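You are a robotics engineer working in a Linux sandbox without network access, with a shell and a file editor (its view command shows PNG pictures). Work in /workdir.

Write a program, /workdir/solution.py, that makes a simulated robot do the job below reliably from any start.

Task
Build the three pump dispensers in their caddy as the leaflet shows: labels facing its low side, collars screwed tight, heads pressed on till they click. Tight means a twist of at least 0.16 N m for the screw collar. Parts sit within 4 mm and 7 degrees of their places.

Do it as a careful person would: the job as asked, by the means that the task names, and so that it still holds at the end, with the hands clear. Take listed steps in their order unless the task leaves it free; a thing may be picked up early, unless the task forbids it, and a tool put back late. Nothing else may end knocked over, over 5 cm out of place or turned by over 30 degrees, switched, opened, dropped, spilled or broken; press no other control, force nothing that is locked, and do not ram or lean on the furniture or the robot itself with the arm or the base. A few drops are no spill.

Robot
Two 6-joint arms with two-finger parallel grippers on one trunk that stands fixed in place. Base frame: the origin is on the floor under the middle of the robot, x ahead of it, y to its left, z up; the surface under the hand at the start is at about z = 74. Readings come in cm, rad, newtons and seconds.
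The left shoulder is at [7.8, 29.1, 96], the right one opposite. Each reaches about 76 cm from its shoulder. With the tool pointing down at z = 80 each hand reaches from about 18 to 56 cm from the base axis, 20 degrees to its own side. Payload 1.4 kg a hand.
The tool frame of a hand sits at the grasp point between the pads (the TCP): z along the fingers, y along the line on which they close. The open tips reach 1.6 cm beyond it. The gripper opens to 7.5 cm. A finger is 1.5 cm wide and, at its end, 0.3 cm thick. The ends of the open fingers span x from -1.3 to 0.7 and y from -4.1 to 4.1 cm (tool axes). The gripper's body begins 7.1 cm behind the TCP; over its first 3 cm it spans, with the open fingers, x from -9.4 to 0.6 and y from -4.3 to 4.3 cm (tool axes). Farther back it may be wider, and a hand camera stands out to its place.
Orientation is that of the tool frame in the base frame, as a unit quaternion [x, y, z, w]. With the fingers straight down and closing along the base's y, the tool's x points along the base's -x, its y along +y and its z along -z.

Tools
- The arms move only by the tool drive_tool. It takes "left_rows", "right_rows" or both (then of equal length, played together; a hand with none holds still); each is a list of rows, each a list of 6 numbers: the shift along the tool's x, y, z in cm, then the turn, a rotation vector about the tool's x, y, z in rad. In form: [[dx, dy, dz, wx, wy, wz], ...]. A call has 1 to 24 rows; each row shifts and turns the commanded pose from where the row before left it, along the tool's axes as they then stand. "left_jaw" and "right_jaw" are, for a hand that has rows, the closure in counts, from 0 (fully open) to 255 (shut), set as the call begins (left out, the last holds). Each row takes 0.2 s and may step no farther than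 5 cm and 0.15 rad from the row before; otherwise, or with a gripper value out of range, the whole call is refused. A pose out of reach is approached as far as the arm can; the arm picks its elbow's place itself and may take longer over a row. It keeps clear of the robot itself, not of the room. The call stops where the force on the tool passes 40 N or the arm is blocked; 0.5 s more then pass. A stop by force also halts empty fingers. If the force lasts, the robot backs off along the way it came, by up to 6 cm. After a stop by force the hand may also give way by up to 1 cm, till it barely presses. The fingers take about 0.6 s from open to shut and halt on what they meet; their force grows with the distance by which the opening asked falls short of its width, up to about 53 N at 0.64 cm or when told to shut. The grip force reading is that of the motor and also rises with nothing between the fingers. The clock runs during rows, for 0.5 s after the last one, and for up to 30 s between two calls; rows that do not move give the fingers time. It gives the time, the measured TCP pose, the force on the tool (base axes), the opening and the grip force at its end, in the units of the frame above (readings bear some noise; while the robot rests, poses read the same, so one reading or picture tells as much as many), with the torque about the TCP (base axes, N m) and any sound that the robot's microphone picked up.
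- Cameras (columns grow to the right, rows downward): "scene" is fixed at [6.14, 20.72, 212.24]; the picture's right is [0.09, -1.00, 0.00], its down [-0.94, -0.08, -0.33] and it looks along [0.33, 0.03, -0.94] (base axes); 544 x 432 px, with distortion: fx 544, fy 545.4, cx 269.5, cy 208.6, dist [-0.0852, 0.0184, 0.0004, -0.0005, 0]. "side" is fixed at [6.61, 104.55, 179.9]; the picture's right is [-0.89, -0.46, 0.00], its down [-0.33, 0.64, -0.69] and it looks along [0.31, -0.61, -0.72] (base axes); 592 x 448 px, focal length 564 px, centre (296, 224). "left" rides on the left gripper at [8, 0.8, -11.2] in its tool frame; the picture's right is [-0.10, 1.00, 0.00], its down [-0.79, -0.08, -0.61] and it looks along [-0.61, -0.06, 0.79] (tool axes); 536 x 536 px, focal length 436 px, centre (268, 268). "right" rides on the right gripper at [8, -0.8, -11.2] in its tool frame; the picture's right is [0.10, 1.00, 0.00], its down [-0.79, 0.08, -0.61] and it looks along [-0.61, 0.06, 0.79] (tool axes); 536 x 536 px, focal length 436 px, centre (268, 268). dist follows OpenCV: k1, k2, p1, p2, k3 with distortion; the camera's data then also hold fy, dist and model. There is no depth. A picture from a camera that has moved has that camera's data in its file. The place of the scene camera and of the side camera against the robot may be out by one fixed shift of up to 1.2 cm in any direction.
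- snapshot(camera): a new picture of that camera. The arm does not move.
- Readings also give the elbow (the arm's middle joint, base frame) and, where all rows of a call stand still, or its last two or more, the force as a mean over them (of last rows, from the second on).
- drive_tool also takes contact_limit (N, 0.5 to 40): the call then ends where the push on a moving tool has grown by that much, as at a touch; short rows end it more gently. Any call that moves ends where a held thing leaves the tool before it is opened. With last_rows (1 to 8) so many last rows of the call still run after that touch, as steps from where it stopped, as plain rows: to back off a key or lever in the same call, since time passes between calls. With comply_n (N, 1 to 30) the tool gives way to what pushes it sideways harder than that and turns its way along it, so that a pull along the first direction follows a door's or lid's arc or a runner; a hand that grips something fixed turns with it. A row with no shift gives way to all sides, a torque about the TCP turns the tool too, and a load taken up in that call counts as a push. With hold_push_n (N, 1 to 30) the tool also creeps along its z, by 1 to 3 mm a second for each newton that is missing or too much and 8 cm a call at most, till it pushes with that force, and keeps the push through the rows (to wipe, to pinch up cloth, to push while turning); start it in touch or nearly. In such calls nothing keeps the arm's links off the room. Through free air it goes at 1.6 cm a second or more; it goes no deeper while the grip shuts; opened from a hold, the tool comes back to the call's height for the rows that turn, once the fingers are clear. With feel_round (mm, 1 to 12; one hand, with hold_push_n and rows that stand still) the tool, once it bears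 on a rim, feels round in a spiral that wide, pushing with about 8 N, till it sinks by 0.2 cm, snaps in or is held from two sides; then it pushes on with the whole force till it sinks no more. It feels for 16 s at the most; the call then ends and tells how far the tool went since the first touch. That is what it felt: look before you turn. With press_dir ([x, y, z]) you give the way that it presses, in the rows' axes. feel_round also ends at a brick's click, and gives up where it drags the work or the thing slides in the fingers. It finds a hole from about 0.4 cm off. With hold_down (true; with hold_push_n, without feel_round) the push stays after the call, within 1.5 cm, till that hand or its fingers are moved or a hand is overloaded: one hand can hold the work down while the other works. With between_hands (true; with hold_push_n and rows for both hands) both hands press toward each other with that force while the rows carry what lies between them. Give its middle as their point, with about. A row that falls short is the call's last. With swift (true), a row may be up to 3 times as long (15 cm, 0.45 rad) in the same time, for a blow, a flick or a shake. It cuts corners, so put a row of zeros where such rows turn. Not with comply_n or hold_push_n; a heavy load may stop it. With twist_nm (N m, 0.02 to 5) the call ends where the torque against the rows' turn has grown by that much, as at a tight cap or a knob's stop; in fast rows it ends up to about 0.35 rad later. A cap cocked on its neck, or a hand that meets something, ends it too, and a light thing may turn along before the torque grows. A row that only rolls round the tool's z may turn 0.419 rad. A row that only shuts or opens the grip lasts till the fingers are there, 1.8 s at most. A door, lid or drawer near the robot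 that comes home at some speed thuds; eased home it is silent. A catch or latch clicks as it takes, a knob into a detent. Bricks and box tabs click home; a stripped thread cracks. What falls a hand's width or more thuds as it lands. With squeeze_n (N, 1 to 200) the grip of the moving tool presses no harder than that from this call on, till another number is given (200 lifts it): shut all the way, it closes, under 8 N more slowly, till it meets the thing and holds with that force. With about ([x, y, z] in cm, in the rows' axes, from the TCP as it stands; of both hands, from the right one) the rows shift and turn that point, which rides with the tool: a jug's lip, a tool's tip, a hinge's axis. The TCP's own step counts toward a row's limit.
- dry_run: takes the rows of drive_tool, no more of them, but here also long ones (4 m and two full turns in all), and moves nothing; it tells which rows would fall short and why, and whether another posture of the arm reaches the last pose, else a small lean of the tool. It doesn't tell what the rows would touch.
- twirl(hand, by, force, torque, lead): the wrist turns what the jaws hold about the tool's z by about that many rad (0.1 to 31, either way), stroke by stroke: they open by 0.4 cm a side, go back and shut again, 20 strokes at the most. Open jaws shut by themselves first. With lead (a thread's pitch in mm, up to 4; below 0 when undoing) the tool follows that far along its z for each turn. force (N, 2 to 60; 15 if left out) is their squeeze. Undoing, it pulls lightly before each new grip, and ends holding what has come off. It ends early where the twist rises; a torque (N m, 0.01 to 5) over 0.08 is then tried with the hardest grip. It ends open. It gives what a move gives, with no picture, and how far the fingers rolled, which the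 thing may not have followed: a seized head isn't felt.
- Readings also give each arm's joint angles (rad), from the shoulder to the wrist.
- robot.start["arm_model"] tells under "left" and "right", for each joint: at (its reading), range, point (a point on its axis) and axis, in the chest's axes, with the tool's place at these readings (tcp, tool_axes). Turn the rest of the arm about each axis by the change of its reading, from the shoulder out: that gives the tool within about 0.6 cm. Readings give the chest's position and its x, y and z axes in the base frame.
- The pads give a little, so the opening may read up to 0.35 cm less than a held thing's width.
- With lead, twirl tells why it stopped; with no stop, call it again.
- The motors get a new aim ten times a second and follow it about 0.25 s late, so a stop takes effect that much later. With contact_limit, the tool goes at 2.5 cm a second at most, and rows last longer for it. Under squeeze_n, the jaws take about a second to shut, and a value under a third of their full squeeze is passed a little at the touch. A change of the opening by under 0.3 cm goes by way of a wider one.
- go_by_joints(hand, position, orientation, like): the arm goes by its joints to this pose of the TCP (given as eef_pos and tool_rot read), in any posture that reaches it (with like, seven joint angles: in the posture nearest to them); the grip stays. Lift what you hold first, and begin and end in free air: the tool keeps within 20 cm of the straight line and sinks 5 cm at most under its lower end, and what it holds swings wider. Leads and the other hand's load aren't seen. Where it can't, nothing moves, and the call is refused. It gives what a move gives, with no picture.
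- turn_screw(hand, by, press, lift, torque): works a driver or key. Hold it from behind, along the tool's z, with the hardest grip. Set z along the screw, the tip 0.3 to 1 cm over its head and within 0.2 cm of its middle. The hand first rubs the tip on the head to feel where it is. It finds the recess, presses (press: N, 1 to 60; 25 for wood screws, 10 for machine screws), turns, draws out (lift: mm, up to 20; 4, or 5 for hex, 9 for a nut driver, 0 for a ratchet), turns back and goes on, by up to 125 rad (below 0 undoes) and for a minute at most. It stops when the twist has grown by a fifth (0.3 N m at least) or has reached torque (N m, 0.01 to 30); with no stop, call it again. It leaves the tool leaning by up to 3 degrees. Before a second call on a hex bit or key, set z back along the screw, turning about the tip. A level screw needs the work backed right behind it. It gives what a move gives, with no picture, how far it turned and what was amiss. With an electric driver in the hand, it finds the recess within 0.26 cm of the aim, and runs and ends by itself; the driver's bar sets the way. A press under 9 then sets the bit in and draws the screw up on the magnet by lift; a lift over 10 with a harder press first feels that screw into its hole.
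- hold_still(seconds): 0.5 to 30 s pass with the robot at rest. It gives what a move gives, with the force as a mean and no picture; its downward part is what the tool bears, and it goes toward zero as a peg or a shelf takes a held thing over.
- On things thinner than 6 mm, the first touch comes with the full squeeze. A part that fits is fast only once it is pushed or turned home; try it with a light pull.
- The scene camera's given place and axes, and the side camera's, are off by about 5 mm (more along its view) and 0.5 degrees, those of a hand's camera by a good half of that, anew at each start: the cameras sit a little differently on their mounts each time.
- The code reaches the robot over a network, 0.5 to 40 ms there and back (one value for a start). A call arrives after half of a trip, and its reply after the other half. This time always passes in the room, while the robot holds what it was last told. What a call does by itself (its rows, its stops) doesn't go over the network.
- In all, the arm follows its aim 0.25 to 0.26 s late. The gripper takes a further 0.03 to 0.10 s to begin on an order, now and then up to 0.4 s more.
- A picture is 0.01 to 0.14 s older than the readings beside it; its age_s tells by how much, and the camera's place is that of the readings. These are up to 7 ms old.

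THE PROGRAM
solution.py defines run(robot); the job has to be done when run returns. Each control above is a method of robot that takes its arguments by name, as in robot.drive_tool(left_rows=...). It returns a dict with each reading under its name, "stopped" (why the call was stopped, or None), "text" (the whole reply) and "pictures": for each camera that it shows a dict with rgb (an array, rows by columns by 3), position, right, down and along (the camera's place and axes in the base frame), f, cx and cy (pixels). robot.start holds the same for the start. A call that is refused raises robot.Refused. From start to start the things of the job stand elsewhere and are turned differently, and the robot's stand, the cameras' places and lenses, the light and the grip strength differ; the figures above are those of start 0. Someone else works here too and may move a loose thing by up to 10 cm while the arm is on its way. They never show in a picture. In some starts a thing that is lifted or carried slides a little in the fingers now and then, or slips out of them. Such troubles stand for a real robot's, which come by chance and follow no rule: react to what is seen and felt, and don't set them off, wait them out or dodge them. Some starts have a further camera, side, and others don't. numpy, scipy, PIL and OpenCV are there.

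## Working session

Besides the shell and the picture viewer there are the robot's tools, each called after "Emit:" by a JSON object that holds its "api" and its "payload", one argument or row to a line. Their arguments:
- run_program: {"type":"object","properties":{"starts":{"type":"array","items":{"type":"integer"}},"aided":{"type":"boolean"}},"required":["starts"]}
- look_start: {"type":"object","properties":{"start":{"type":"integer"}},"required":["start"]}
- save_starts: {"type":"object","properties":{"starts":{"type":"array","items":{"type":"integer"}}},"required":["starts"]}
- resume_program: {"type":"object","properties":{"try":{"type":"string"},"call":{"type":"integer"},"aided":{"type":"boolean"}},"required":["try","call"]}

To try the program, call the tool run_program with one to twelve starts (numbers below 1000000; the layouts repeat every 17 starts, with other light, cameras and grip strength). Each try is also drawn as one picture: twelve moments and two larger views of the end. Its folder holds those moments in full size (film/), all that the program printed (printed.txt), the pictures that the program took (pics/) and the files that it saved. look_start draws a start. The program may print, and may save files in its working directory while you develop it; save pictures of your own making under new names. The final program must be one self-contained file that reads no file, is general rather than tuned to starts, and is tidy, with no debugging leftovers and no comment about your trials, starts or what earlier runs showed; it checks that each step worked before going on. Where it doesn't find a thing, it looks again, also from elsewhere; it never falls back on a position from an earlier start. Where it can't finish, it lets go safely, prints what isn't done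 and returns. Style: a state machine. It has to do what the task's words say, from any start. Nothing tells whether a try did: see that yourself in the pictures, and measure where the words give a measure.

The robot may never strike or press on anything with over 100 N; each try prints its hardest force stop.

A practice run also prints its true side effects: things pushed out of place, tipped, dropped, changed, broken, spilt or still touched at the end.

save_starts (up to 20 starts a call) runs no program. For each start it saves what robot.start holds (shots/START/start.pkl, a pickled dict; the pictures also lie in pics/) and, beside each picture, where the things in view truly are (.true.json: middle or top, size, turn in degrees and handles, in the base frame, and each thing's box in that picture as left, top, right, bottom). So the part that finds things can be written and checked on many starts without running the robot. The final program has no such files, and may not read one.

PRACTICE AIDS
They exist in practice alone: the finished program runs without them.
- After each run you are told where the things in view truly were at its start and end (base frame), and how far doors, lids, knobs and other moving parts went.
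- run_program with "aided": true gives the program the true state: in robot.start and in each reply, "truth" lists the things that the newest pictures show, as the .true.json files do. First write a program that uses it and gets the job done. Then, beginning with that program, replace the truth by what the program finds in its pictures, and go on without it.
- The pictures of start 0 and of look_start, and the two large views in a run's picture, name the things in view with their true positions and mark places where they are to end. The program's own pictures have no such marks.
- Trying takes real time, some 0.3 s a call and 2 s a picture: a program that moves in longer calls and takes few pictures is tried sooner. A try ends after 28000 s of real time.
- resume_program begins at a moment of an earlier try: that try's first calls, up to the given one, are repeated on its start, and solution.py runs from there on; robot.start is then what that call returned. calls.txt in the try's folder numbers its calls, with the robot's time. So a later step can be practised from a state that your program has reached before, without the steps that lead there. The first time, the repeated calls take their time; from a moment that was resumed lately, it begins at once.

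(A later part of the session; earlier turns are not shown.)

```bash
cd /workdir; wc -l src/p*.py; cat mk.sh; cat src/p1*.py src/p2*.py
```

```text
   192 src/p1_geometry.py
   128 src/p2_shapes.py
   198 src/p3_vision.py
   245 src/p4_belief.py
   530 src/p5_world.py
   356 src/p6_motion.py
   410 src/p7_plans.py
   719 src/p8_task.py
  2778 total
#!/bin/bash
# usage: mk.sh [extra files]  -> development build
cd /workdir; cat src/p*.py dev/hooks.py "$@" > solution.py; python -m py_compile solution.py && rm -rf __pycache__
"""Builds three pump dispensers in their caddy.

One filter keeps the poses of the parts, the cameras and the errors of both arms, and every
picture refines it by fitting the known outlines of the parts. A state machine fetches the parts
in the leaflet's order, lines each one up by sight, seats it by feel and checks the result.

Lengths are in cm, angles in rad, forces in N and torques in N m.
"""
import contextlib
import itertools
import math
from typing import NamedTuple

import cv2
import numpy as np
from scipy.spatial import ConvexHull
from scipy.spatial.transform import Rotation

# ---------------------------------------------------------------------------------- geometry

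TABLE = 74.0
EYE = np.eye(3)
UP = EYE[2]
norm = np.linalg.norm


class Setback(Exception):
    """A step did not work as planned."""


class Slip(Setback):
    """A part has left the hand that held it."""


def ramp(x, zero, one):
    return np.clip((x - zero) / (one - zero), 0, 1)


def wrap(angle, period=2 * math.pi):
    return (angle + period / 2) % period - period / 2


def cross_matrix(v):
    return np.array([[0, -v[2], v[1]], [v[2], 0, -v[0]], [-v[1], v[0], 0]])


def rotation(vector):
    return cv2.Rodrigues(np.array(vector, float))[0]


def rotvec(R):
    return Rotation.from_matrix(R).as_rotvec()


def turn(axis, angle):
    """Rotation about the x, y or z axis (0, 1, 2), for one angle or an array of them."""
    c, s = np.cos(angle), np.sin(angle)
    i, j = (axis + 1) % 3, (axis + 2) % 3
    R = np.zeros(np.shape(angle) + (3, 3))
    R[..., axis, axis] = 1
    R[..., i, i], R[..., i, j], R[..., j, i], R[..., j, j] = c, -s, s, c
    return R


def pose(R=EYE, p=(0, 0, 0)):
    """Homogeneous matrix, or an array of them."""
    T = np.zeros(max(R.shape[:-2], np.shape(p)[:-1], key=len) + (4, 4))
    T[..., :3, :3], T[..., :3, 3], T[..., 3, 3] = R, p, 1
    return T


def shift(p):
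    return pose(EYE, p)


def standing(p, yaw=0.):
    return pose(turn(2, yaw), p)


def inverse(T):
    R = np.swapaxes(T[..., :3, :3], -1, -2)
    return pose(R, -(R @ T[..., :3, 3:])[..., 0])


def apply(T, points):
    return np.asarray(points) @ T[:3, :3].T + T[:3, 3]


def yaw_of(T):
    return math.atan2(T[1, 0] - T[0, 1], T[0, 0] + T[1, 1])


def lean_of(T):
    return math.acos(min(1., T[2, 2]))


def blend(A, B, share):
    """The pose that lies a share of the straight way from A to B."""
    R = A[:3, :3] @ rotation(share * rotvec(A[:3, :3].T @ B[:3, :3]))
    return pose(R, A[:3, 3] + share * (B[:3, 3] - A[:3, 3]))


def gap(A, B):
    """Distance and angle between two poses."""
    cosine = (np.sum(A[:3, :3] * B[:3, :3]) - 1) / 2
    return norm(A[:3, 3] - B[:3, 3]), math.acos(max(-1., min(1., cosine)))


def tool_axes(heading, tilt, roll=0.):
    """Fingers that lean by tilt from straight down toward heading, rolled about themselves."""
    return turn(2, heading) @ turn(1, math.pi - tilt) @ turn(2, roll)


def grid(*axes):
    return [a.ravel() for a in np.meshgrid(*axes, indexing='ij')]


# -------------------------------------------------------------------------------- kinematics

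SIDES = {'left': -1, 'right': 1}
SHOULDER, UPPER_ARM, FOREARM, ELBOW_OFFSET, WRIST = 2., 26.4, 24.5, 6., 7.4
HAND = np.array([4.4, 0, 16.65])
PAD, FLANK = np.array([0, 0, .9]), np.array([0, .47, .65])
LOWEST = np.array([-2.583, -1.535, .035, -1.535, .035, -2.059])
HIGHEST = np.array([3.019, 2.059, 3.054, 1.535, 3.106, 2.059])
STIFFNESS = np.array([80., 80, 80, 10, 10, 10])
FRICTION = np.array([6, 17, 16, 15, 12, 10]) * 1e-3


def base_of(sign):
    return np.array([6., -30 * sign, 96])


def links(sign, q):
    """Axes and origins of the six links, and the TCP, for joint angles of shape (..., 6)."""
    q = np.moveaxis(q, -1, 0)
    R = [turn(2, sign * q[0])]
    R += [R[0] @ turn(1, pitch) for pitch in np.cumsum(q[1:4], axis=0)]
    R.append(R[3] @ turn(0, sign * (q[4] - math.pi / 2)))
    R.append(R[4] @ turn(2, sign * q[5]))
    steps = ((SHOULDER, 0, 0), (0, 0, UPPER_ARM), (-ELBOW_OFFSET, 0, FOREARM), (0, 0, WRIST),
             (0, 0, 0), HAND)
    p = [base_of(sign) + 0 * R[0][..., 0]]
    for axes, step in zip(R, steps):
        p.append(p[-1] + axes @ np.array(step, float))
    return R, p


def forward(sign, q):
    R, p = links(sign, q)
    return pose(R[5], p[6])


def backward(sign, T, excess=0.):
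    """Joint angles for tool poses of shape (..., 4, 4); NaN where the arm is too short.

    A pose that is too far by less than excess is served by a nearly straight arm.
    """
    x, y, z = np.moveaxis(T[..., :3, 3] - T[..., :3, :3] @ HAND - base_of(sign), -1, 0)
    heading = np.arctan2(y, x)
    R = turn(2, -heading) @ T[..., :3, :3]
    pitch = np.arctan2(R[..., 0, 2], R[..., 2, 2]) % (2 * math.pi)
    R = turn(1, -pitch) @ R
    swing = np.arctan2(-R[..., 1, 2], R[..., 2, 2])
    R = turn(0, -swing) @ R
    out, up = np.hypot(x, y) - SHOULDER - WRIST * np.sin(pitch), z - WRIST * np.cos(pitch)
    lower = math.hypot(FOREARM, ELBOW_OFFSET)
    cosine = (out ** 2 + up ** 2 - UPPER_ARM ** 2 - lower ** 2) / (2 * UPPER_ARM * lower)
    within = (cosine > -1) & (np.hypot(out, up) < UPPER_ARM + lower - .2 + excess)
    cosine = np.where(within, np.minimum(cosine, .985), np.nan)
    bend = np.arccos(cosine)
    lift = np.arctan2(out, up) - np.arctan2(lower * np.sin(bend), UPPER_ARM + lower * cosine)
    elbow = bend + math.atan2(ELBOW_OFFSET, FOREARM)
    return np.stack([sign * heading, lift, elbow, pitch - lift - elbow, sign * swing + math.pi / 2,
                     sign * np.arctan2(R[..., 1, 0], R[..., 0, 0])], -1)


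def joint_axes(sign, R):
    return np.array([sign * UP, R[1][:, 1], R[2][:, 1], R[3][:, 1], sign * R[4][:, 0],
                     sign * R[5][:, 2]])


def weight_torques(sign, q):
    """Torque of the arm's own weight about each joint."""
    R, p = links(sign, q)
    middles = np.array([p[0], (p[1] + p[2]) / 2, (p[2] + p[3]) / 2, (p[3] + p[4]) / 2,
                        p[4] + 2 * R[5][:, 2], p[4] + R[5] @ [.5, 0, 7.5]])
    weights = np.array([0, 1.3, 1., .45, .4, .6]) * .0981
    levers = np.array([weights[j:] @ (middles[j:] - p[j]) for j in range(6)])
    return np.sum(np.cross(UP, levers) * joint_axes(sign, R), 1)


# ------------------------------------------------------------------------------------ shapes

def ring(z, half, corner=None):
    """A circle, or a square with round corners, at height z."""
    a = (np.arange(40) + .5) * math.pi / 20
    corner = half if corner is None else corner
    around = np.c_[np.cos(a), np.sin(a)]
    return np.c_[(half - corner) * np.sign(around) + corner * around, np.full(40, float(z))]


def loft(*rings):
    return np.vstack([ring(*r) for r in rings])


def box(x0, x1, y0, y1, z0, z1):
    return np.array(list(itertools.product((x0, x1), (y0, y1), (z0, z1))), float)


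def prism(half, profile):
    """A profile in y and z, drawn out along x."""
    return np.array([(x, y, z) for x in (-half, half) for y, z in profile], float)


class Piece:
    """A convex solid."""

    def __init__(self, points):
        self.points = points
        self.planes = np.unique(np.round(ConvexHull(points).equations, 5), axis=0)
        self.middle = (points.min(0) + points.max(0)) / 2
        self.half = np.ptp(points, axis=0) / 2
        self.radius = norm(points - self.middle, axis=1).max()
        spare = norm(self.half[:2]) - norm((points - self.middle)[:, :2], axis=1).max()
        self.corner = min(spare / (math.sqrt(2) - 1), *self.half[:2])

    def hit(self, origin, rays, grow=0.):
        """Multiple of each ray at which it enters the solid, or infinity."""
        entry = np.full(len(rays), np.inf)
        to = self.middle - origin
        miss = to @ to - (rays @ to) ** 2 / np.einsum('ij,ij->i', rays, rays)
        near = np.flatnonzero(miss < (self.radius + grow) ** 2)
        if len(near):
            rate = rays[near] @ self.planes[:, :3].T + 1e-12
            cut = (grow - self.planes[:, :3] @ origin - self.planes[:, 3]) / rate
            first = np.where(rate < 0, cut, -np.inf).max(1)
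            last = np.where(rate > 0, cut, np.inf).min(1)
            entry[near] = np.where((first < last) & (last > 0), first, np.inf)
        return entry

    def distance(self, points):
        """Distance of points from the solid's bounding box, with its upright edges rounded."""
        d = abs(points - self.middle) - self.half
        x, y, z = d[:, 0] + self.corner, d[:, 1] + self.corner, d[:, 2]
        side = np.hypot(np.maximum(x, 0), np.maximum(y, 0)) + np.minimum(np.maximum(x, y), 0)
        side -= self.corner
        return np.hypot(np.maximum(side, 0), np.maximum(z, 0)) + np.minimum(np.maximum(side, z), 0)


class Shape:
    """Convex pieces of one colour. The outline repeats after a turn by period (0: it is round).

    falls holds the ways in which it may lie on the table: (turn about its axis, lean) in degrees.
    """

    def __init__(self, colour, solids, period=0., falls=(), blocks=None):
        self.colour, self.period = colour, period
        self.pieces = [Piece(s) for s in solids]
        self.blocks = self.pieces if blocks is None else [Piece(b) for b in blocks]
        self.points = np.vstack(solids)
        self.middle = (self.points.min(0) + self.points.max(0)) / 2
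        self.radius = norm(self.points - self.middle, axis=1).max()
        self.area = sum(ConvexHull(solid).area for solid in solids) / 4
        self.bottom, self.height = self.points[:, 2].min(), self.points[:, 2].max()
        self.falls = [turn(1, math.radians(lean)) @ turn(2, math.radians(spin))
                      for spin, lean in falls]

    def resting(self, spot, yaw=0., fall=EYE):
        """Its pose on the table with its middle over a spot."""
        R = turn(2, yaw) @ fall
        return pose(R, (*(spot[:2] - (R @ self.middle)[:2]), TABLE - (self.points @ R[2]).min()))


def finger_shape(side):
    sections = ((1.44, .55, 1.46, -.22, .01, .26), (1.34, .56, 1.42, -.56, .01, .3),
                (-1.28, .57, .02, -1.85, .01, .755), (-5.62, .6, -4.22, -5.64, .27, 2.54),
                (-7., .6, -7., -9., .27, 2.8))
    rings = [np.array([(x0, inner, z0), (x0, outer, z0), (x1, inner, z1), (x1, inner + .25, z1)])
             * (1, side, 1) for z0, x0, z1, x1, inner, outer in sections]
    return Shape('dark', [np.vstack(rings[:3]), np.vstack(rings[2:4]), np.vstack(rings[3:])])


COLOURS = ('green', 'brown', 'blue')
POCKETS = (-8., 0., 8.)
RACK_HOLES = (-6., 0., 6.)
CADDY_FLOOR, BOTTLE_TOP, RACK_TOP, PUMP_TIP = 1.2, 12.2, 12., -11.2
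BOTTLE = [loft((0, 2.4, 1.), (.15, 2.55, 1.15), (9.2, 2.55, 1.15), (9.55, 2.39, 1.1), (10.4, 1.1)),
          loft((10.3, 1.21), (12.08, 1.24), (12.16, 1.17))]
SHAPES = {
    **{colour: Shape(colour, BOTTLE, math.pi / 2, [(0, 90)]) for colour in COLOURS},
    'seal': Shape('orange', [loft((0, .91), (.8, .91)), loft((.8, 1.22), (1.2, 1.22), (1.26, 1.15))],
                  falls=[(0, 69), (0, 180)]),
    'pump': Shape('white', [loft((PUMP_TIP, .2), (PUMP_TIP + .08, .255), (-4.1, .255)),
                            loft((-4.2, .26), (-3, .6), (0, .6)), loft((0, 1.2), (.2, 1.2)),
                            loft((.1, .755), (1.87, .755), (1.98, .66)),
                            loft((1.9, .35), (3.9, .35), (3.97, .3))], falls=[(0, 85)]),
    'collar': Shape('dark', [loft((0, 1.59), (2.07, 1.59), (2.2, 1.46))], falls=[(0, 90)]),
    'head': Shape('dark', [loft((0, 1.08), (.95, 1.08)),
                           loft((.9, 1.08), (1.73, 1.245), (2., 1.245), (2.1, 1.17)),
                           box(-.35, .35, -3.7, -1, 1.4, 1.92),
                           prism(.35, ((-3.6, 1.4), (-3.7, 1.92), (-4.34, 1.4), (-4.1, 1.3)))],
                  2 * math.pi, [(0, 180), (11, 84), (169, 84)]),
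    'caddy': Shape('wood', [box(-11.7, 11.7, -3.53, 2.9, 0, 3.92),
                            prism(11.7, ((2.7, 0), (3.53, 0), (3.53, 6.15), (2.95, 6.15),
                                         (2.7, 5.85)))], 2 * math.pi),
    'rack': Shape('rack', [box(-10, 10, -1.98, 1.98, 10.75, 11.97),
                           box(-10, -8.8, -1.98, 1.98, 0, 10.85), box(8.8, 10, -1.98, 1.98, 0, 10.85),
                           box(-10, 10, -3.42, 3.42, 0, .38)], math.pi,
                  blocks=[box(-10, 10, -1.98, 1.98, 0, 11.97), box(-10, 10, -3.42, 3.42, 0, .38)]),
    'leaflet': Shape('paper', [prism(21.2, ((0, 0), (15.3, 26), (15.6, 26), (.4, 0)))], 2 * math.pi,
                     blocks=[box(-22, 22, 2.5 * k - .5, 20, 0, 4.33 * (k + 1)) for k in range(6)]),
}
FULL_CADDY = Shape('wood', [box(-11.7, 11.7, -3.53, 3.53, 0, 11), box(-9.6, 9.6, -4.3, 1.6, 11, 19)])
FINGERS = {side: finger_shape(side) for side in (1, -1)}
PALM = Shape('dark', [box(-9.4, .6, -4.8, 4.8, -10, -6.7), loft((-21, 3), (-9, 3)) - (4.4, 0, 0)])
LENS = Shape('dark', [box(6.9, 11.2, -2.5, 2.5, -14, -10), box(-2, 8, -1.3, 1.3, -14, -10.5)])
TRUNK = Shape('dark', [box(-7.5, 16.7, -42.5, 42.5, 81, 89.5), loft((89, 4.5), (160, 4.5))])
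```

```bash
cd /workdir; cat src/p3*.py src/p4*.py
```

```text
# ------------------------------------------------------------------------------------ vision

# Blur makes things look smaller by about this many pixels all round.
BLEED = .4


class View:
    """A camera's lens at a pose whose axes are the picture's right, down and along."""

    def __init__(self, picture, T):
        self.R, self.p = T[:3, :3], T[:3, 3]
        self.focal = np.array([picture['f'], picture.get('fy', picture['f'])])
        self.centre = np.array([picture['cx'], picture['cy']]) - .5
        self.distortion = picture.get('dist')
        self.size = np.array(picture['rgb'].shape[1::-1])

    def distort(self, xy):
        if self.distortion is None:
            return xy
        k1, k2, p1, p2, k3 = self.distortion
        x, y = xy[..., 0], xy[..., 1]
        r = np.minimum(x * x + y * y, 1.)
        gain = 1 + r * (k1 + r * (k2 + r * k3))
        return np.stack([x * gain + 2 * p1 * x * y + p2 * (r + 2 * x * x),
                         y * gain + p1 * (r + 2 * y * y) + 2 * p2 * x * y], -1)

    def project(self, points):
        q = (points - self.p) @ self.R
        return self.distort(q[..., :2] / np.maximum(q[..., 2:], .05)) * self.focal + self.centre

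    def depth(self, points):
        return (points - self.p) @ self.R[:, 2]

    def scale(self, point):
        """Pixels for each cm at that point."""
        return self.focal[0] / max(self.depth(point), 2.)

    def inside(self, pixels, border=4):
        return np.all((pixels > border) & (pixels < self.size - 1 - border), -1)

    def on_level(self, pixels, z):
        """Where the rays of these pixels meet the level z; far off if they don't."""
        seen = (np.asarray(pixels, float) - self.centre) / self.focal
        xy = seen
        for _ in range(4):
            xy = xy + seen - self.distort(xy)
        rays = xy @ self.R[:, :2].T + self.R[:, 2]
        reach = (z - self.p[2]) / (rays[..., 2:] + 1e-9)
        return self.p + rays * np.where(reach > 0, reach, 1e3)

    def slopes(self, points, normals):
        """How fast the pixels of points move along their normals with a twist of the points."""
        moved = self.project(points + .01 * EYE[:, None]) - self.project(points)
        pull = np.einsum('kij,ij->ik', moved, normals) / .01
        return np.c_[pull, np.cross(points, pull)]


def outline(shape, T, view, spacing=2.5):
    """Points on a shape's outline, in its own frame, and their outward normals in the picture."""
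    points, normals = [np.zeros((0, 3))], [np.zeros((0, 2))]
    eye = apply(inverse(T), view.p)
    for piece in shape.pieces:
        corners = apply(T, piece.points)
        if view.depth(corners).min() < .5:
            continue
        pixels = view.project(corners)
        start = cv2.convexHull(pixels.astype(np.float32), returnPoints=False).ravel()
        end = np.roll(start, -1)
        edges = pixels[end] - pixels[start]
        lengths = norm(edges, axis=1) + 1e-9
        way = np.r_[0, np.cumsum(lengths)]
        count = int(np.clip(way[-1] / spacing, 8, 240))
        at = (np.arange(count) + .5) * way[-1] / count
        k = np.searchsorted(way, at) - 1
        share = ((at - way[k]) / lengths[k])[:, None]
        found = piece.points[start[k]] * (1 - share) + piece.points[end[k]] * share
        free = np.ones(count, bool)
        for other in shape.pieces:
            if other is not piece:
                free &= np.isinf(other.hit(eye, found - eye, .02))
        points.append(found[free])
        normals.append((edges[k, ::-1] * (1, -1) / lengths[k, None])[free])
    return np.vstack(points), np.vstack(normals)


def sample(image, pixels):
    pixels = np.asarray(pixels, np.float32)
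    flat = pixels.reshape(-1, pixels.shape[-2], 2)
    values = cv2.remap(image, flat, None, cv2.INTER_LINEAR, borderMode=cv2.BORDER_REPLICATE)
    return values.reshape(pixels.shape[:-1] + image.shape[2:])


def commonest_colour(pixels):
    """The colour that most of the brighter pixels share."""
    logs = np.log(pixels + 1.)
    logs = logs[logs.mean(1) > np.percentile(logs.mean(1), 80) - .6]
    hues = np.diff(logs, axis=1)
    trials = hues[::max(1, len(hues) // 80)]
    close = norm(trials[:, None] - hues, axis=2) < .03
    return np.exp(np.median(logs[close[close.sum(1).argmax()]], axis=0)) - 1


class Photo:
    """A picture, balanced so that the table is grey, and its maps of the parts' colours.

    White things take on the shade of what is round them, and so do the bottles' glossy flanks
    when seen from close by: any edge may be theirs.
    """

    def __init__(self, rgb, table_colour, close):
        self.glossy = ('white', *COLOURS) if close else ('white',)
        self.image = rgb.astype(np.float32) / np.float32(table_colour)
        r, g, b = cv2.split(cv2.GaussianBlur(self.image, (0, 0), .6))
        total = r + g + b + .1
        self.light, self.red, self.yellow = (r + g + b) / 3, (r - g) / total, (g - b) / total
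        self.maps = {}

    def map(self, colour):
        if colour not in self.maps:
            self.maps[colour] = self.likeness(colour).astype(np.float32)
        return self.maps[colour]

    def likeness(self, colour):
        light, red, yellow = self.light, self.red, self.yellow
        if colour == 'orange':
            return ramp(red, .07, .17) * ramp(red - 1.15 * yellow, -.01, .03)
        if colour == 'brown':
            return ramp(red, .03, .09) * ramp(red - 1.15 * yellow, -.03, .01) * ramp(light, .8, .55)
        if colour == 'wood':
            return (ramp(yellow, .02, .055) * ramp(yellow - 1.05 * red, -.01, .01)
                    * ramp(red, 0, .02))
        if colour == 'rack':
            return ramp(red, .04, .09) * ramp(red - .7 * yellow, -.01, .015)
        if colour == 'green':
            return ramp(red, -.04, -.1) * ramp(yellow, -.05, 0)
        if colour == 'blue':
            return ramp(yellow, -.06, -.13) * ramp(red, -.01, -.05)
        if colour == 'dark':
            return ramp(light, .75, .4) * ramp(np.hypot(red, yellow + .015), .11, .06)
        if colour == 'table':
            return ramp(light, .4, .6) * ramp(np.hypot(red, yellow), .04, .02) * (1 - self.map('paper'))
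        if colour == 'paper':
            return ramp(light, .6, .8) * ramp(red + yellow, -.01, -.025)
        return (ramp(light, .4, .6) * ramp(red + yellow, 0, -.03)
                * ramp(np.hypot(red, yellow + .02), .09, .05))

    def grain(self, width):
        """How clearly the picture has edges of one direction, as vectors of twice their angle."""
        if width not in self.maps:
            image = cv2.GaussianBlur(np.sqrt(self.image), (0, 0), .4 + .3 * width)
            x, y = (cv2.Sobel(image, -1, k, 1 - k) * width / 8 for k in (1, 0))
            sums = np.dstack([(x * x - y * y).sum(2), (2 * x * y).sum(2), (x * x + y * y).sum(2)])
            sums = cv2.GaussianBlur(sums, (0, 0), .8 * width)
            self.maps[width] = sums[..., :2] / (sums[..., 2:] + 2e-4)
        return self.maps[width]

    def borders(self, pixels, normals, width):
        """How well the picture's edges, of whatever colours, run across the normals."""
        x, y = np.moveaxis(normals, -1, 0)
        grain = sample(self.grain(width), pixels)
        return grain[..., 0] * (x * x - y * y) + grain[..., 1] * 2 * x * y

    def edges(self, colour, pixels, normals, reach):
        """Offset along each normal to where the colour ends, and how clear that edge is."""
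        steps = np.arange(-int(2 * reach) - 8, int(2 * reach) + 9) / 2
        lines = pixels[:, None] + steps[:, None] * normals[:, None]
        aside = normals[:, None, ::-1] * (-.6, .6)
        colours = (sample(self.image, lines + aside) + sample(self.image, lines - aside)) / 2
        sums = np.cumsum(sample(self.map(colour), lines), 1)
        at = np.arange(8, len(steps) - 8)
        drop = (sums[:, at - 2] - sums[:, at - 7] - sums[:, at + 6] + sums[:, at + 1]) / 5
        contrast = norm(colours[:, at + 1] - colours[:, at - 1], axis=2)
        if colour in self.glossy:
            drop = np.maximum(drop, self.borders(lines[:, at], normals[:, None], 1) - .2)
        best = (np.maximum(drop, 0) * contrast * (1 - .4 * (steps[at] / (reach + 1)) ** 2)).argmax(1)
        row = np.arange(len(pixels))
        near = at[best, None] + np.arange(-3, 4)
        change = colours[row, near[:, -1]] - colours[row, near[:, 0]]
        slope = colours[row[:, None], near + 1] - colours[row[:, None], near - 1]
        mass = np.maximum(np.einsum('ijk,ik->ij', slope, change), 0) ** 2 + 1e-15
        clear = ramp(drop[row, best], .15, .45) * ramp(contrast[row, best], .02, .08)
        return (mass * steps[near]).sum(1) / mass.sum(1) + BLEED, clear

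    def search(self, colour, pixels, normals, window, blocked):
        """Shifts of an outline within a window, and how well it borders the colour at each."""
        step = max(1., window / 14)
        shifts = np.c_[tuple(grid(*[np.arange(-int(window / step), int(window / step) + 1)] * 2))]
        every = 1 + len(pixels) // 100
        lines = pixels[::every] + step * shifts[:, None]
        reach = normals[::every] * (.5 + step)
        inner, outer = (sample(self.map(colour), lines + k * reach) for k in (-1, 1))
        fit = inner - outer
        if colour in self.glossy:
            fit = .4 * fit + .7 * self.borders(lines, normals[::every], round(.4 + step / 2))
        usable = 1 - sample(blocked, lines)
        return step * shifts, (fit * usable).sum(1) / np.maximum(usable.sum(1), .7 * usable.shape[1])


# ------------------------------------------------------------------------------------ belief

AMBIGUITIES = {'caddy': math.pi, **{colour: math.pi / 2 for colour in COLOURS}}


def spread(level, height, lean, yaw):
    return np.array([level, level, height, lean, lean, yaw])


class Belief:
    """Mean and covariance of all that is uncertain."""

    def __init__(self):
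        self.x, self.P = np.zeros(0), np.zeros((0, 0))

    def allot(self, deviations, means=0.):
        cells = slice(len(self.x), len(self.x) + len(deviations))
        self.x, self.P = np.pad(self.x, (0, len(deviations))), np.pad(self.P, (0, len(deviations)))
        self.fade(cells, 0., deviations)
        self.x[cells] = means
        return cells

    def fade(self, cells, kept, deviations):
        """Keeps a share of what is known of these cells and adds new doubt."""
        self.x[cells] *= kept
        self.P[cells] *= kept
        self.P[:, cells] *= kept
        self.P[cells, cells] += np.diag(np.square(deviations))


class Evidence:
    """Errors measured along rows of twists, each group with the Jacobian of its twist.

    The errors of a group may share a bias of the given deviation.
    """

    def __init__(self, groups, bias=0.):
        self.J = np.vstack([J for J, _, _, _ in groups])
        self.M = np.zeros((len(self.J),) * 2)
        self.b = np.zeros(len(self.J))
        for k, (_, rows, errors, weights) in enumerate(groups):
            at = slice(6 * k, 6 * k + 6)
            shared = bias ** 2 / (1 + bias ** 2 * weights.sum()) * (weights @ rows)
            gain = (rows - shared).T * weights
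            self.M[at, at], self.b[at] = gain @ rows, gain @ errors

    def fuse(self, mean, P, around):
        """Kalman update of mean and P by evidence that was gathered at the state around."""
        PJ = P @ self.J.T
        gain = np.linalg.solve(np.eye(len(self.b)) + self.J @ PJ @ self.M, PJ.T).T
        P = P - gain @ self.M @ PJ.T
        return mean + gain @ (self.b + self.M @ self.J @ (around - mean)), (P + P.T) / 2


def twist_rows(axes, origin):
    """Twists about the base's origin of shifts along, and turns about, axes at an origin."""
    rows = np.zeros((6, 6))
    rows[:3, :3], rows[:3, 3:], rows[3:, 3:] = axes, cross_matrix(origin) @ axes, axes
    return rows


class Node:
    """A frame with an uncertain pose on a parent frame, or on the base."""

    def __init__(self, belief, parent=None, T=np.eye(4), deviations=np.zeros(6)):
        self.belief, self.cells = belief, belief.allot(deviations)
        self.parent, self.anchor = parent, T

    def put(self, parent, T, deviations):
        self.parent, self.anchor = parent, T
        self.belief.fade(self.cells, 0., deviations)

    def loosen(self, deviations):
        self.belief.fade(self.cells, 1., deviations)

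    def local(self, x=None):
        error = (self.belief.x if x is None else x)[self.cells]
        return pose(rotation(error[3:]) @ self.anchor[:3, :3], self.anchor[:3, 3] + error[:3])

    def frame(self, x):
        """Pose in the base frame, and the Jacobian of its twist."""
        above, J = self.parent.frame(x) if self.parent else (np.eye(4), np.zeros((6, len(x))))
        T, J = above @ self.local(x), J.copy()
        J[:, self.cells] = twist_rows(above[:3, :3], T[:3, 3])
        return T, J

    def at(self, x):
        return self.parent.at(x) @ self.local(x) if self.parent else self.local(x)

    @property
    def T(self):
        return self.at(self.belief.x)

    @property
    def p(self):
        return self.T[:3, 3]

    def root(self):
        return self.parent.root() if self.parent else self


class Thing(Node):
    """Something that can be seen, hide other things and be in the way.

    It is confirmed once a hand's camera has seen it, and doubted while it isn't where it should
    be. votes counts the evidence that its labels, its low side or its nozzle face as thought.
    """

    def __init__(self, belief, kind, shape=None):
        super().__init__(belief)
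        self.kind, self.shape = kind, shape or SHAPES[kind]
        self.located = self.confirmed = self.doubted = self.fitted = False
        self.votes, self.viewpoints, self.failures, self.errands = 0., [], 0, 0

    @property
    def middle(self):
        return apply(self.T, self.shape.middle)

    @property
    def ambiguous(self):
        return self.kind in (*AMBIGUITIES, 'head') and self.votes < 1

    def put(self, parent, T, deviations):
        super().put(parent, T, deviations)
        self.located, self.doubted = True, False

    def unsettle(self, slide, swing):
        """Doubts its pose: it may be cocked in its place, or have sunk or swung in the fingers."""
        if not isinstance(self.parent, Tool):
            lean = .07 * swing / math.sqrt(self.shape.radius)
            return self.loosen(spread(.1 * slide, .2 * slide, lean, .03 * swing))
        down, lever = self.parent.T[2, :3] * (1, 0, 1) * slide, self.local()[:3, 3] - PAD
        ways = [(*.25 * down, 0, 0, 0), (*.07 * np.cross(EYE[1], down), 0, 0, 0)]
        ways += [(*np.cross(spin, lever), *spin) for spin in swing * EYE[:2] * [[.025], [.06]]]
        self.belief.P[self.cells, self.cells] += np.transpose(ways) @ np.array(ways)

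    def spin(self, angle, doubt=0.):
        """Turns it about its own axis."""
        self.anchor = self.anchor @ standing((0, 0, 0), angle)
        way = np.r_[0, 0, 0, doubt * self.anchor[:3, 2]]
        self.belief.P[self.cells, self.cells] += np.outer(way, way)

    def attach(self, parent, deviations):
        """Changes the parent and leaves the thing where it is."""
        self.put(parent, inverse(parent.T) @ self.T if parent else self.T, deviations)


class Tool:
    """The true pose of a hand: its joints' readings and a learnt model of their errors."""

    MIDDLE = np.array([.5, .3, 1.5, 1.1, 1.57, 0])
    DRIFT = np.array([1.5, 1.5, 1.5, 2., 2., 2.5]) * 1e-3
    # Means and deviations in mrad: offset, gain, bow, sag, backlash and wind-up of each joint.
    MEANS = np.array([[0] * 6, [0] * 6, [0] * 6, [0, .8, 1.1, 8, 20, 0], [0, 0, 0, 1.8, .6, 0],
                      [-2.5, -.7, -.2, -1, -1.8, -1.8]])
    DEVIATIONS = np.array([[12, 12, 12, 40, 40, 50], [7] * 6, [7] * 6, [0, 2, 3, 8, 8, 8],
                           [0, 0, 1, 1.5, 1.5, 1.5], [1] * 6])

    def __init__(self, belief, side):
        self.belief, self.side, self.sign = belief, side, SIDES[side]
        self.cells = belief.allot(self.DEVIATIONS.ravel() * 1e-3, self.MEANS.ravel() * 1e-3)
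        self.drift = belief.allot(self.DRIFT)
        self.base = Node(belief, None, pose(turn(1, -.012), base_of(self.sign)),
                         np.array([.7, .5, .5, .008, .01, .008]))
        self.fingers = {side: Thing(belief, 'finger', FINGERS[side]) for side in FINGERS}
        self.palm, self.lens = Thing(belief, 'palm', PALM), Thing(belief, 'lens', LENS)
        for body in (self.palm, self.lens):
            body.put(self, np.eye(4), np.zeros(6))
        self.q = self.opening = self.terms = self.cache = self.balls = None

    def update(self, q, lag, opening):
        if self.q is not None:
            kept = math.exp(-norm(q - self.q) / .8)
            self.belief.fade(self.drift, kept, self.DRIFT * math.sqrt(1 - kept ** 2))
        self.q, self.opening, self.cache = q, opening, None
        strain = lag - np.clip(lag, -1.3 * FRICTION, 1.3 * FRICTION)
        load = weight_torques(self.sign, q) - STIFFNESS * strain
        self.terms = np.array([np.ones(6), np.sin(q - self.MIDDLE), 1 - np.cos(q - self.MIDDLE),
                               load, np.tanh(load / [1, .1, .1, .05, .03, .01]),
                               np.tanh(lag / .006)])
        self.balls = self.arm_balls(q)
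        for side, finger in self.fingers.items():
            finger.put(self, shift((0, side * opening / 2, 0)), np.array([0, .008, 0, 0, 0, 0]))

    def errors(self, x):
        """The joints' errors at this posture, and what carries the ideal arm onto the true one."""
        offsets = (x[self.cells].reshape(6, 6) * self.terms).sum(0) + x[self.drift]
        return offsets, self.base.local(x) @ shift(-base_of(self.sign))

    def frame(self, x):
        key = x[self.cells.start:self.base.cells.stop].tobytes()
        if self.cache is None or self.cache[0] != key:
            offsets, carry = self.errors(x)
            R, p = links(self.sign, self.q + offsets)
            axes = joint_axes(self.sign, R) @ carry[:3, :3].T
            twists = np.c_[np.cross(apply(carry, p[:6]), axes), axes].T
            J = self.base.frame(x)[1]
            J[:, self.drift] = twists
            J[:, self.cells] = np.hstack([twists * term for term in self.terms])
            self.cache = key, carry @ pose(R[5], p[6]), J
        return self.cache[1:]

    def at(self, x):
        return self.frame(x)[0]

    @property
    def T(self):
        return self.at(self.belief.x)

    def root(self):
        return self

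    def twists(self, point):
        """Shift of a point on the hand, and its turn, for each joint: 6 by 6."""
        J = self.frame(self.belief.x)[1][:, self.drift]
        return np.vstack([J[:3] - cross_matrix(point) @ J[3:], J[3:]])

    def doubt(self):
        """How far the TCP may be from where it is thought to be."""
        T, J = self.frame(self.belief.x)
        J = J[:3] - cross_matrix(T[:3, 3]) @ J[3:]
        return math.sqrt(np.trace(J @ self.belief.P @ J.T) / 3)

    def pose_at(self, q):
        offsets, carry = self.errors(self.belief.x)
        return carry @ forward(self.sign, q + offsets)

    def joints_for(self, T, excess=0.):
        offsets, carry = self.errors(self.belief.x)
        return backward(self.sign, inverse(carry) @ T, excess) - offsets

    def arm_balls(self, q):
        """Centres (..., n, 3) and radii of balls that cover the arm up to the wrist."""
        offsets, carry = self.errors(self.belief.x)
        R, p = links(self.sign, q + offsets)
        knee = p[2] + R[2] @ np.array([-ELBOW_OFFSET, 0, 0])
        balls = [(p[1] + share * (p[2] - p[1]), 4.2) for share in (0, .25, .5, .75)]
        balls += [(p[2], 5.), (knee + 1.5 * R[2][..., 2], 4.8)]
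        balls += [(knee + share * (p[3] - knee), 3.4) for share in (.3, .5, .7, .85)]
        balls += [(p[3], 4.), (p[4], 3.3), (p[4] - 3 * R[5][..., 2], 3.3)]
        balls += [(p[4] + R[3] @ [-6., 0, 0], 4.2), (p[4] + R[3] @ [-4., 0, -4], 3.)]
        centres = np.stack([centre for centre, _ in balls], -2)
        return apply(carry, centres), np.array([radius for _, radius in balls])
```

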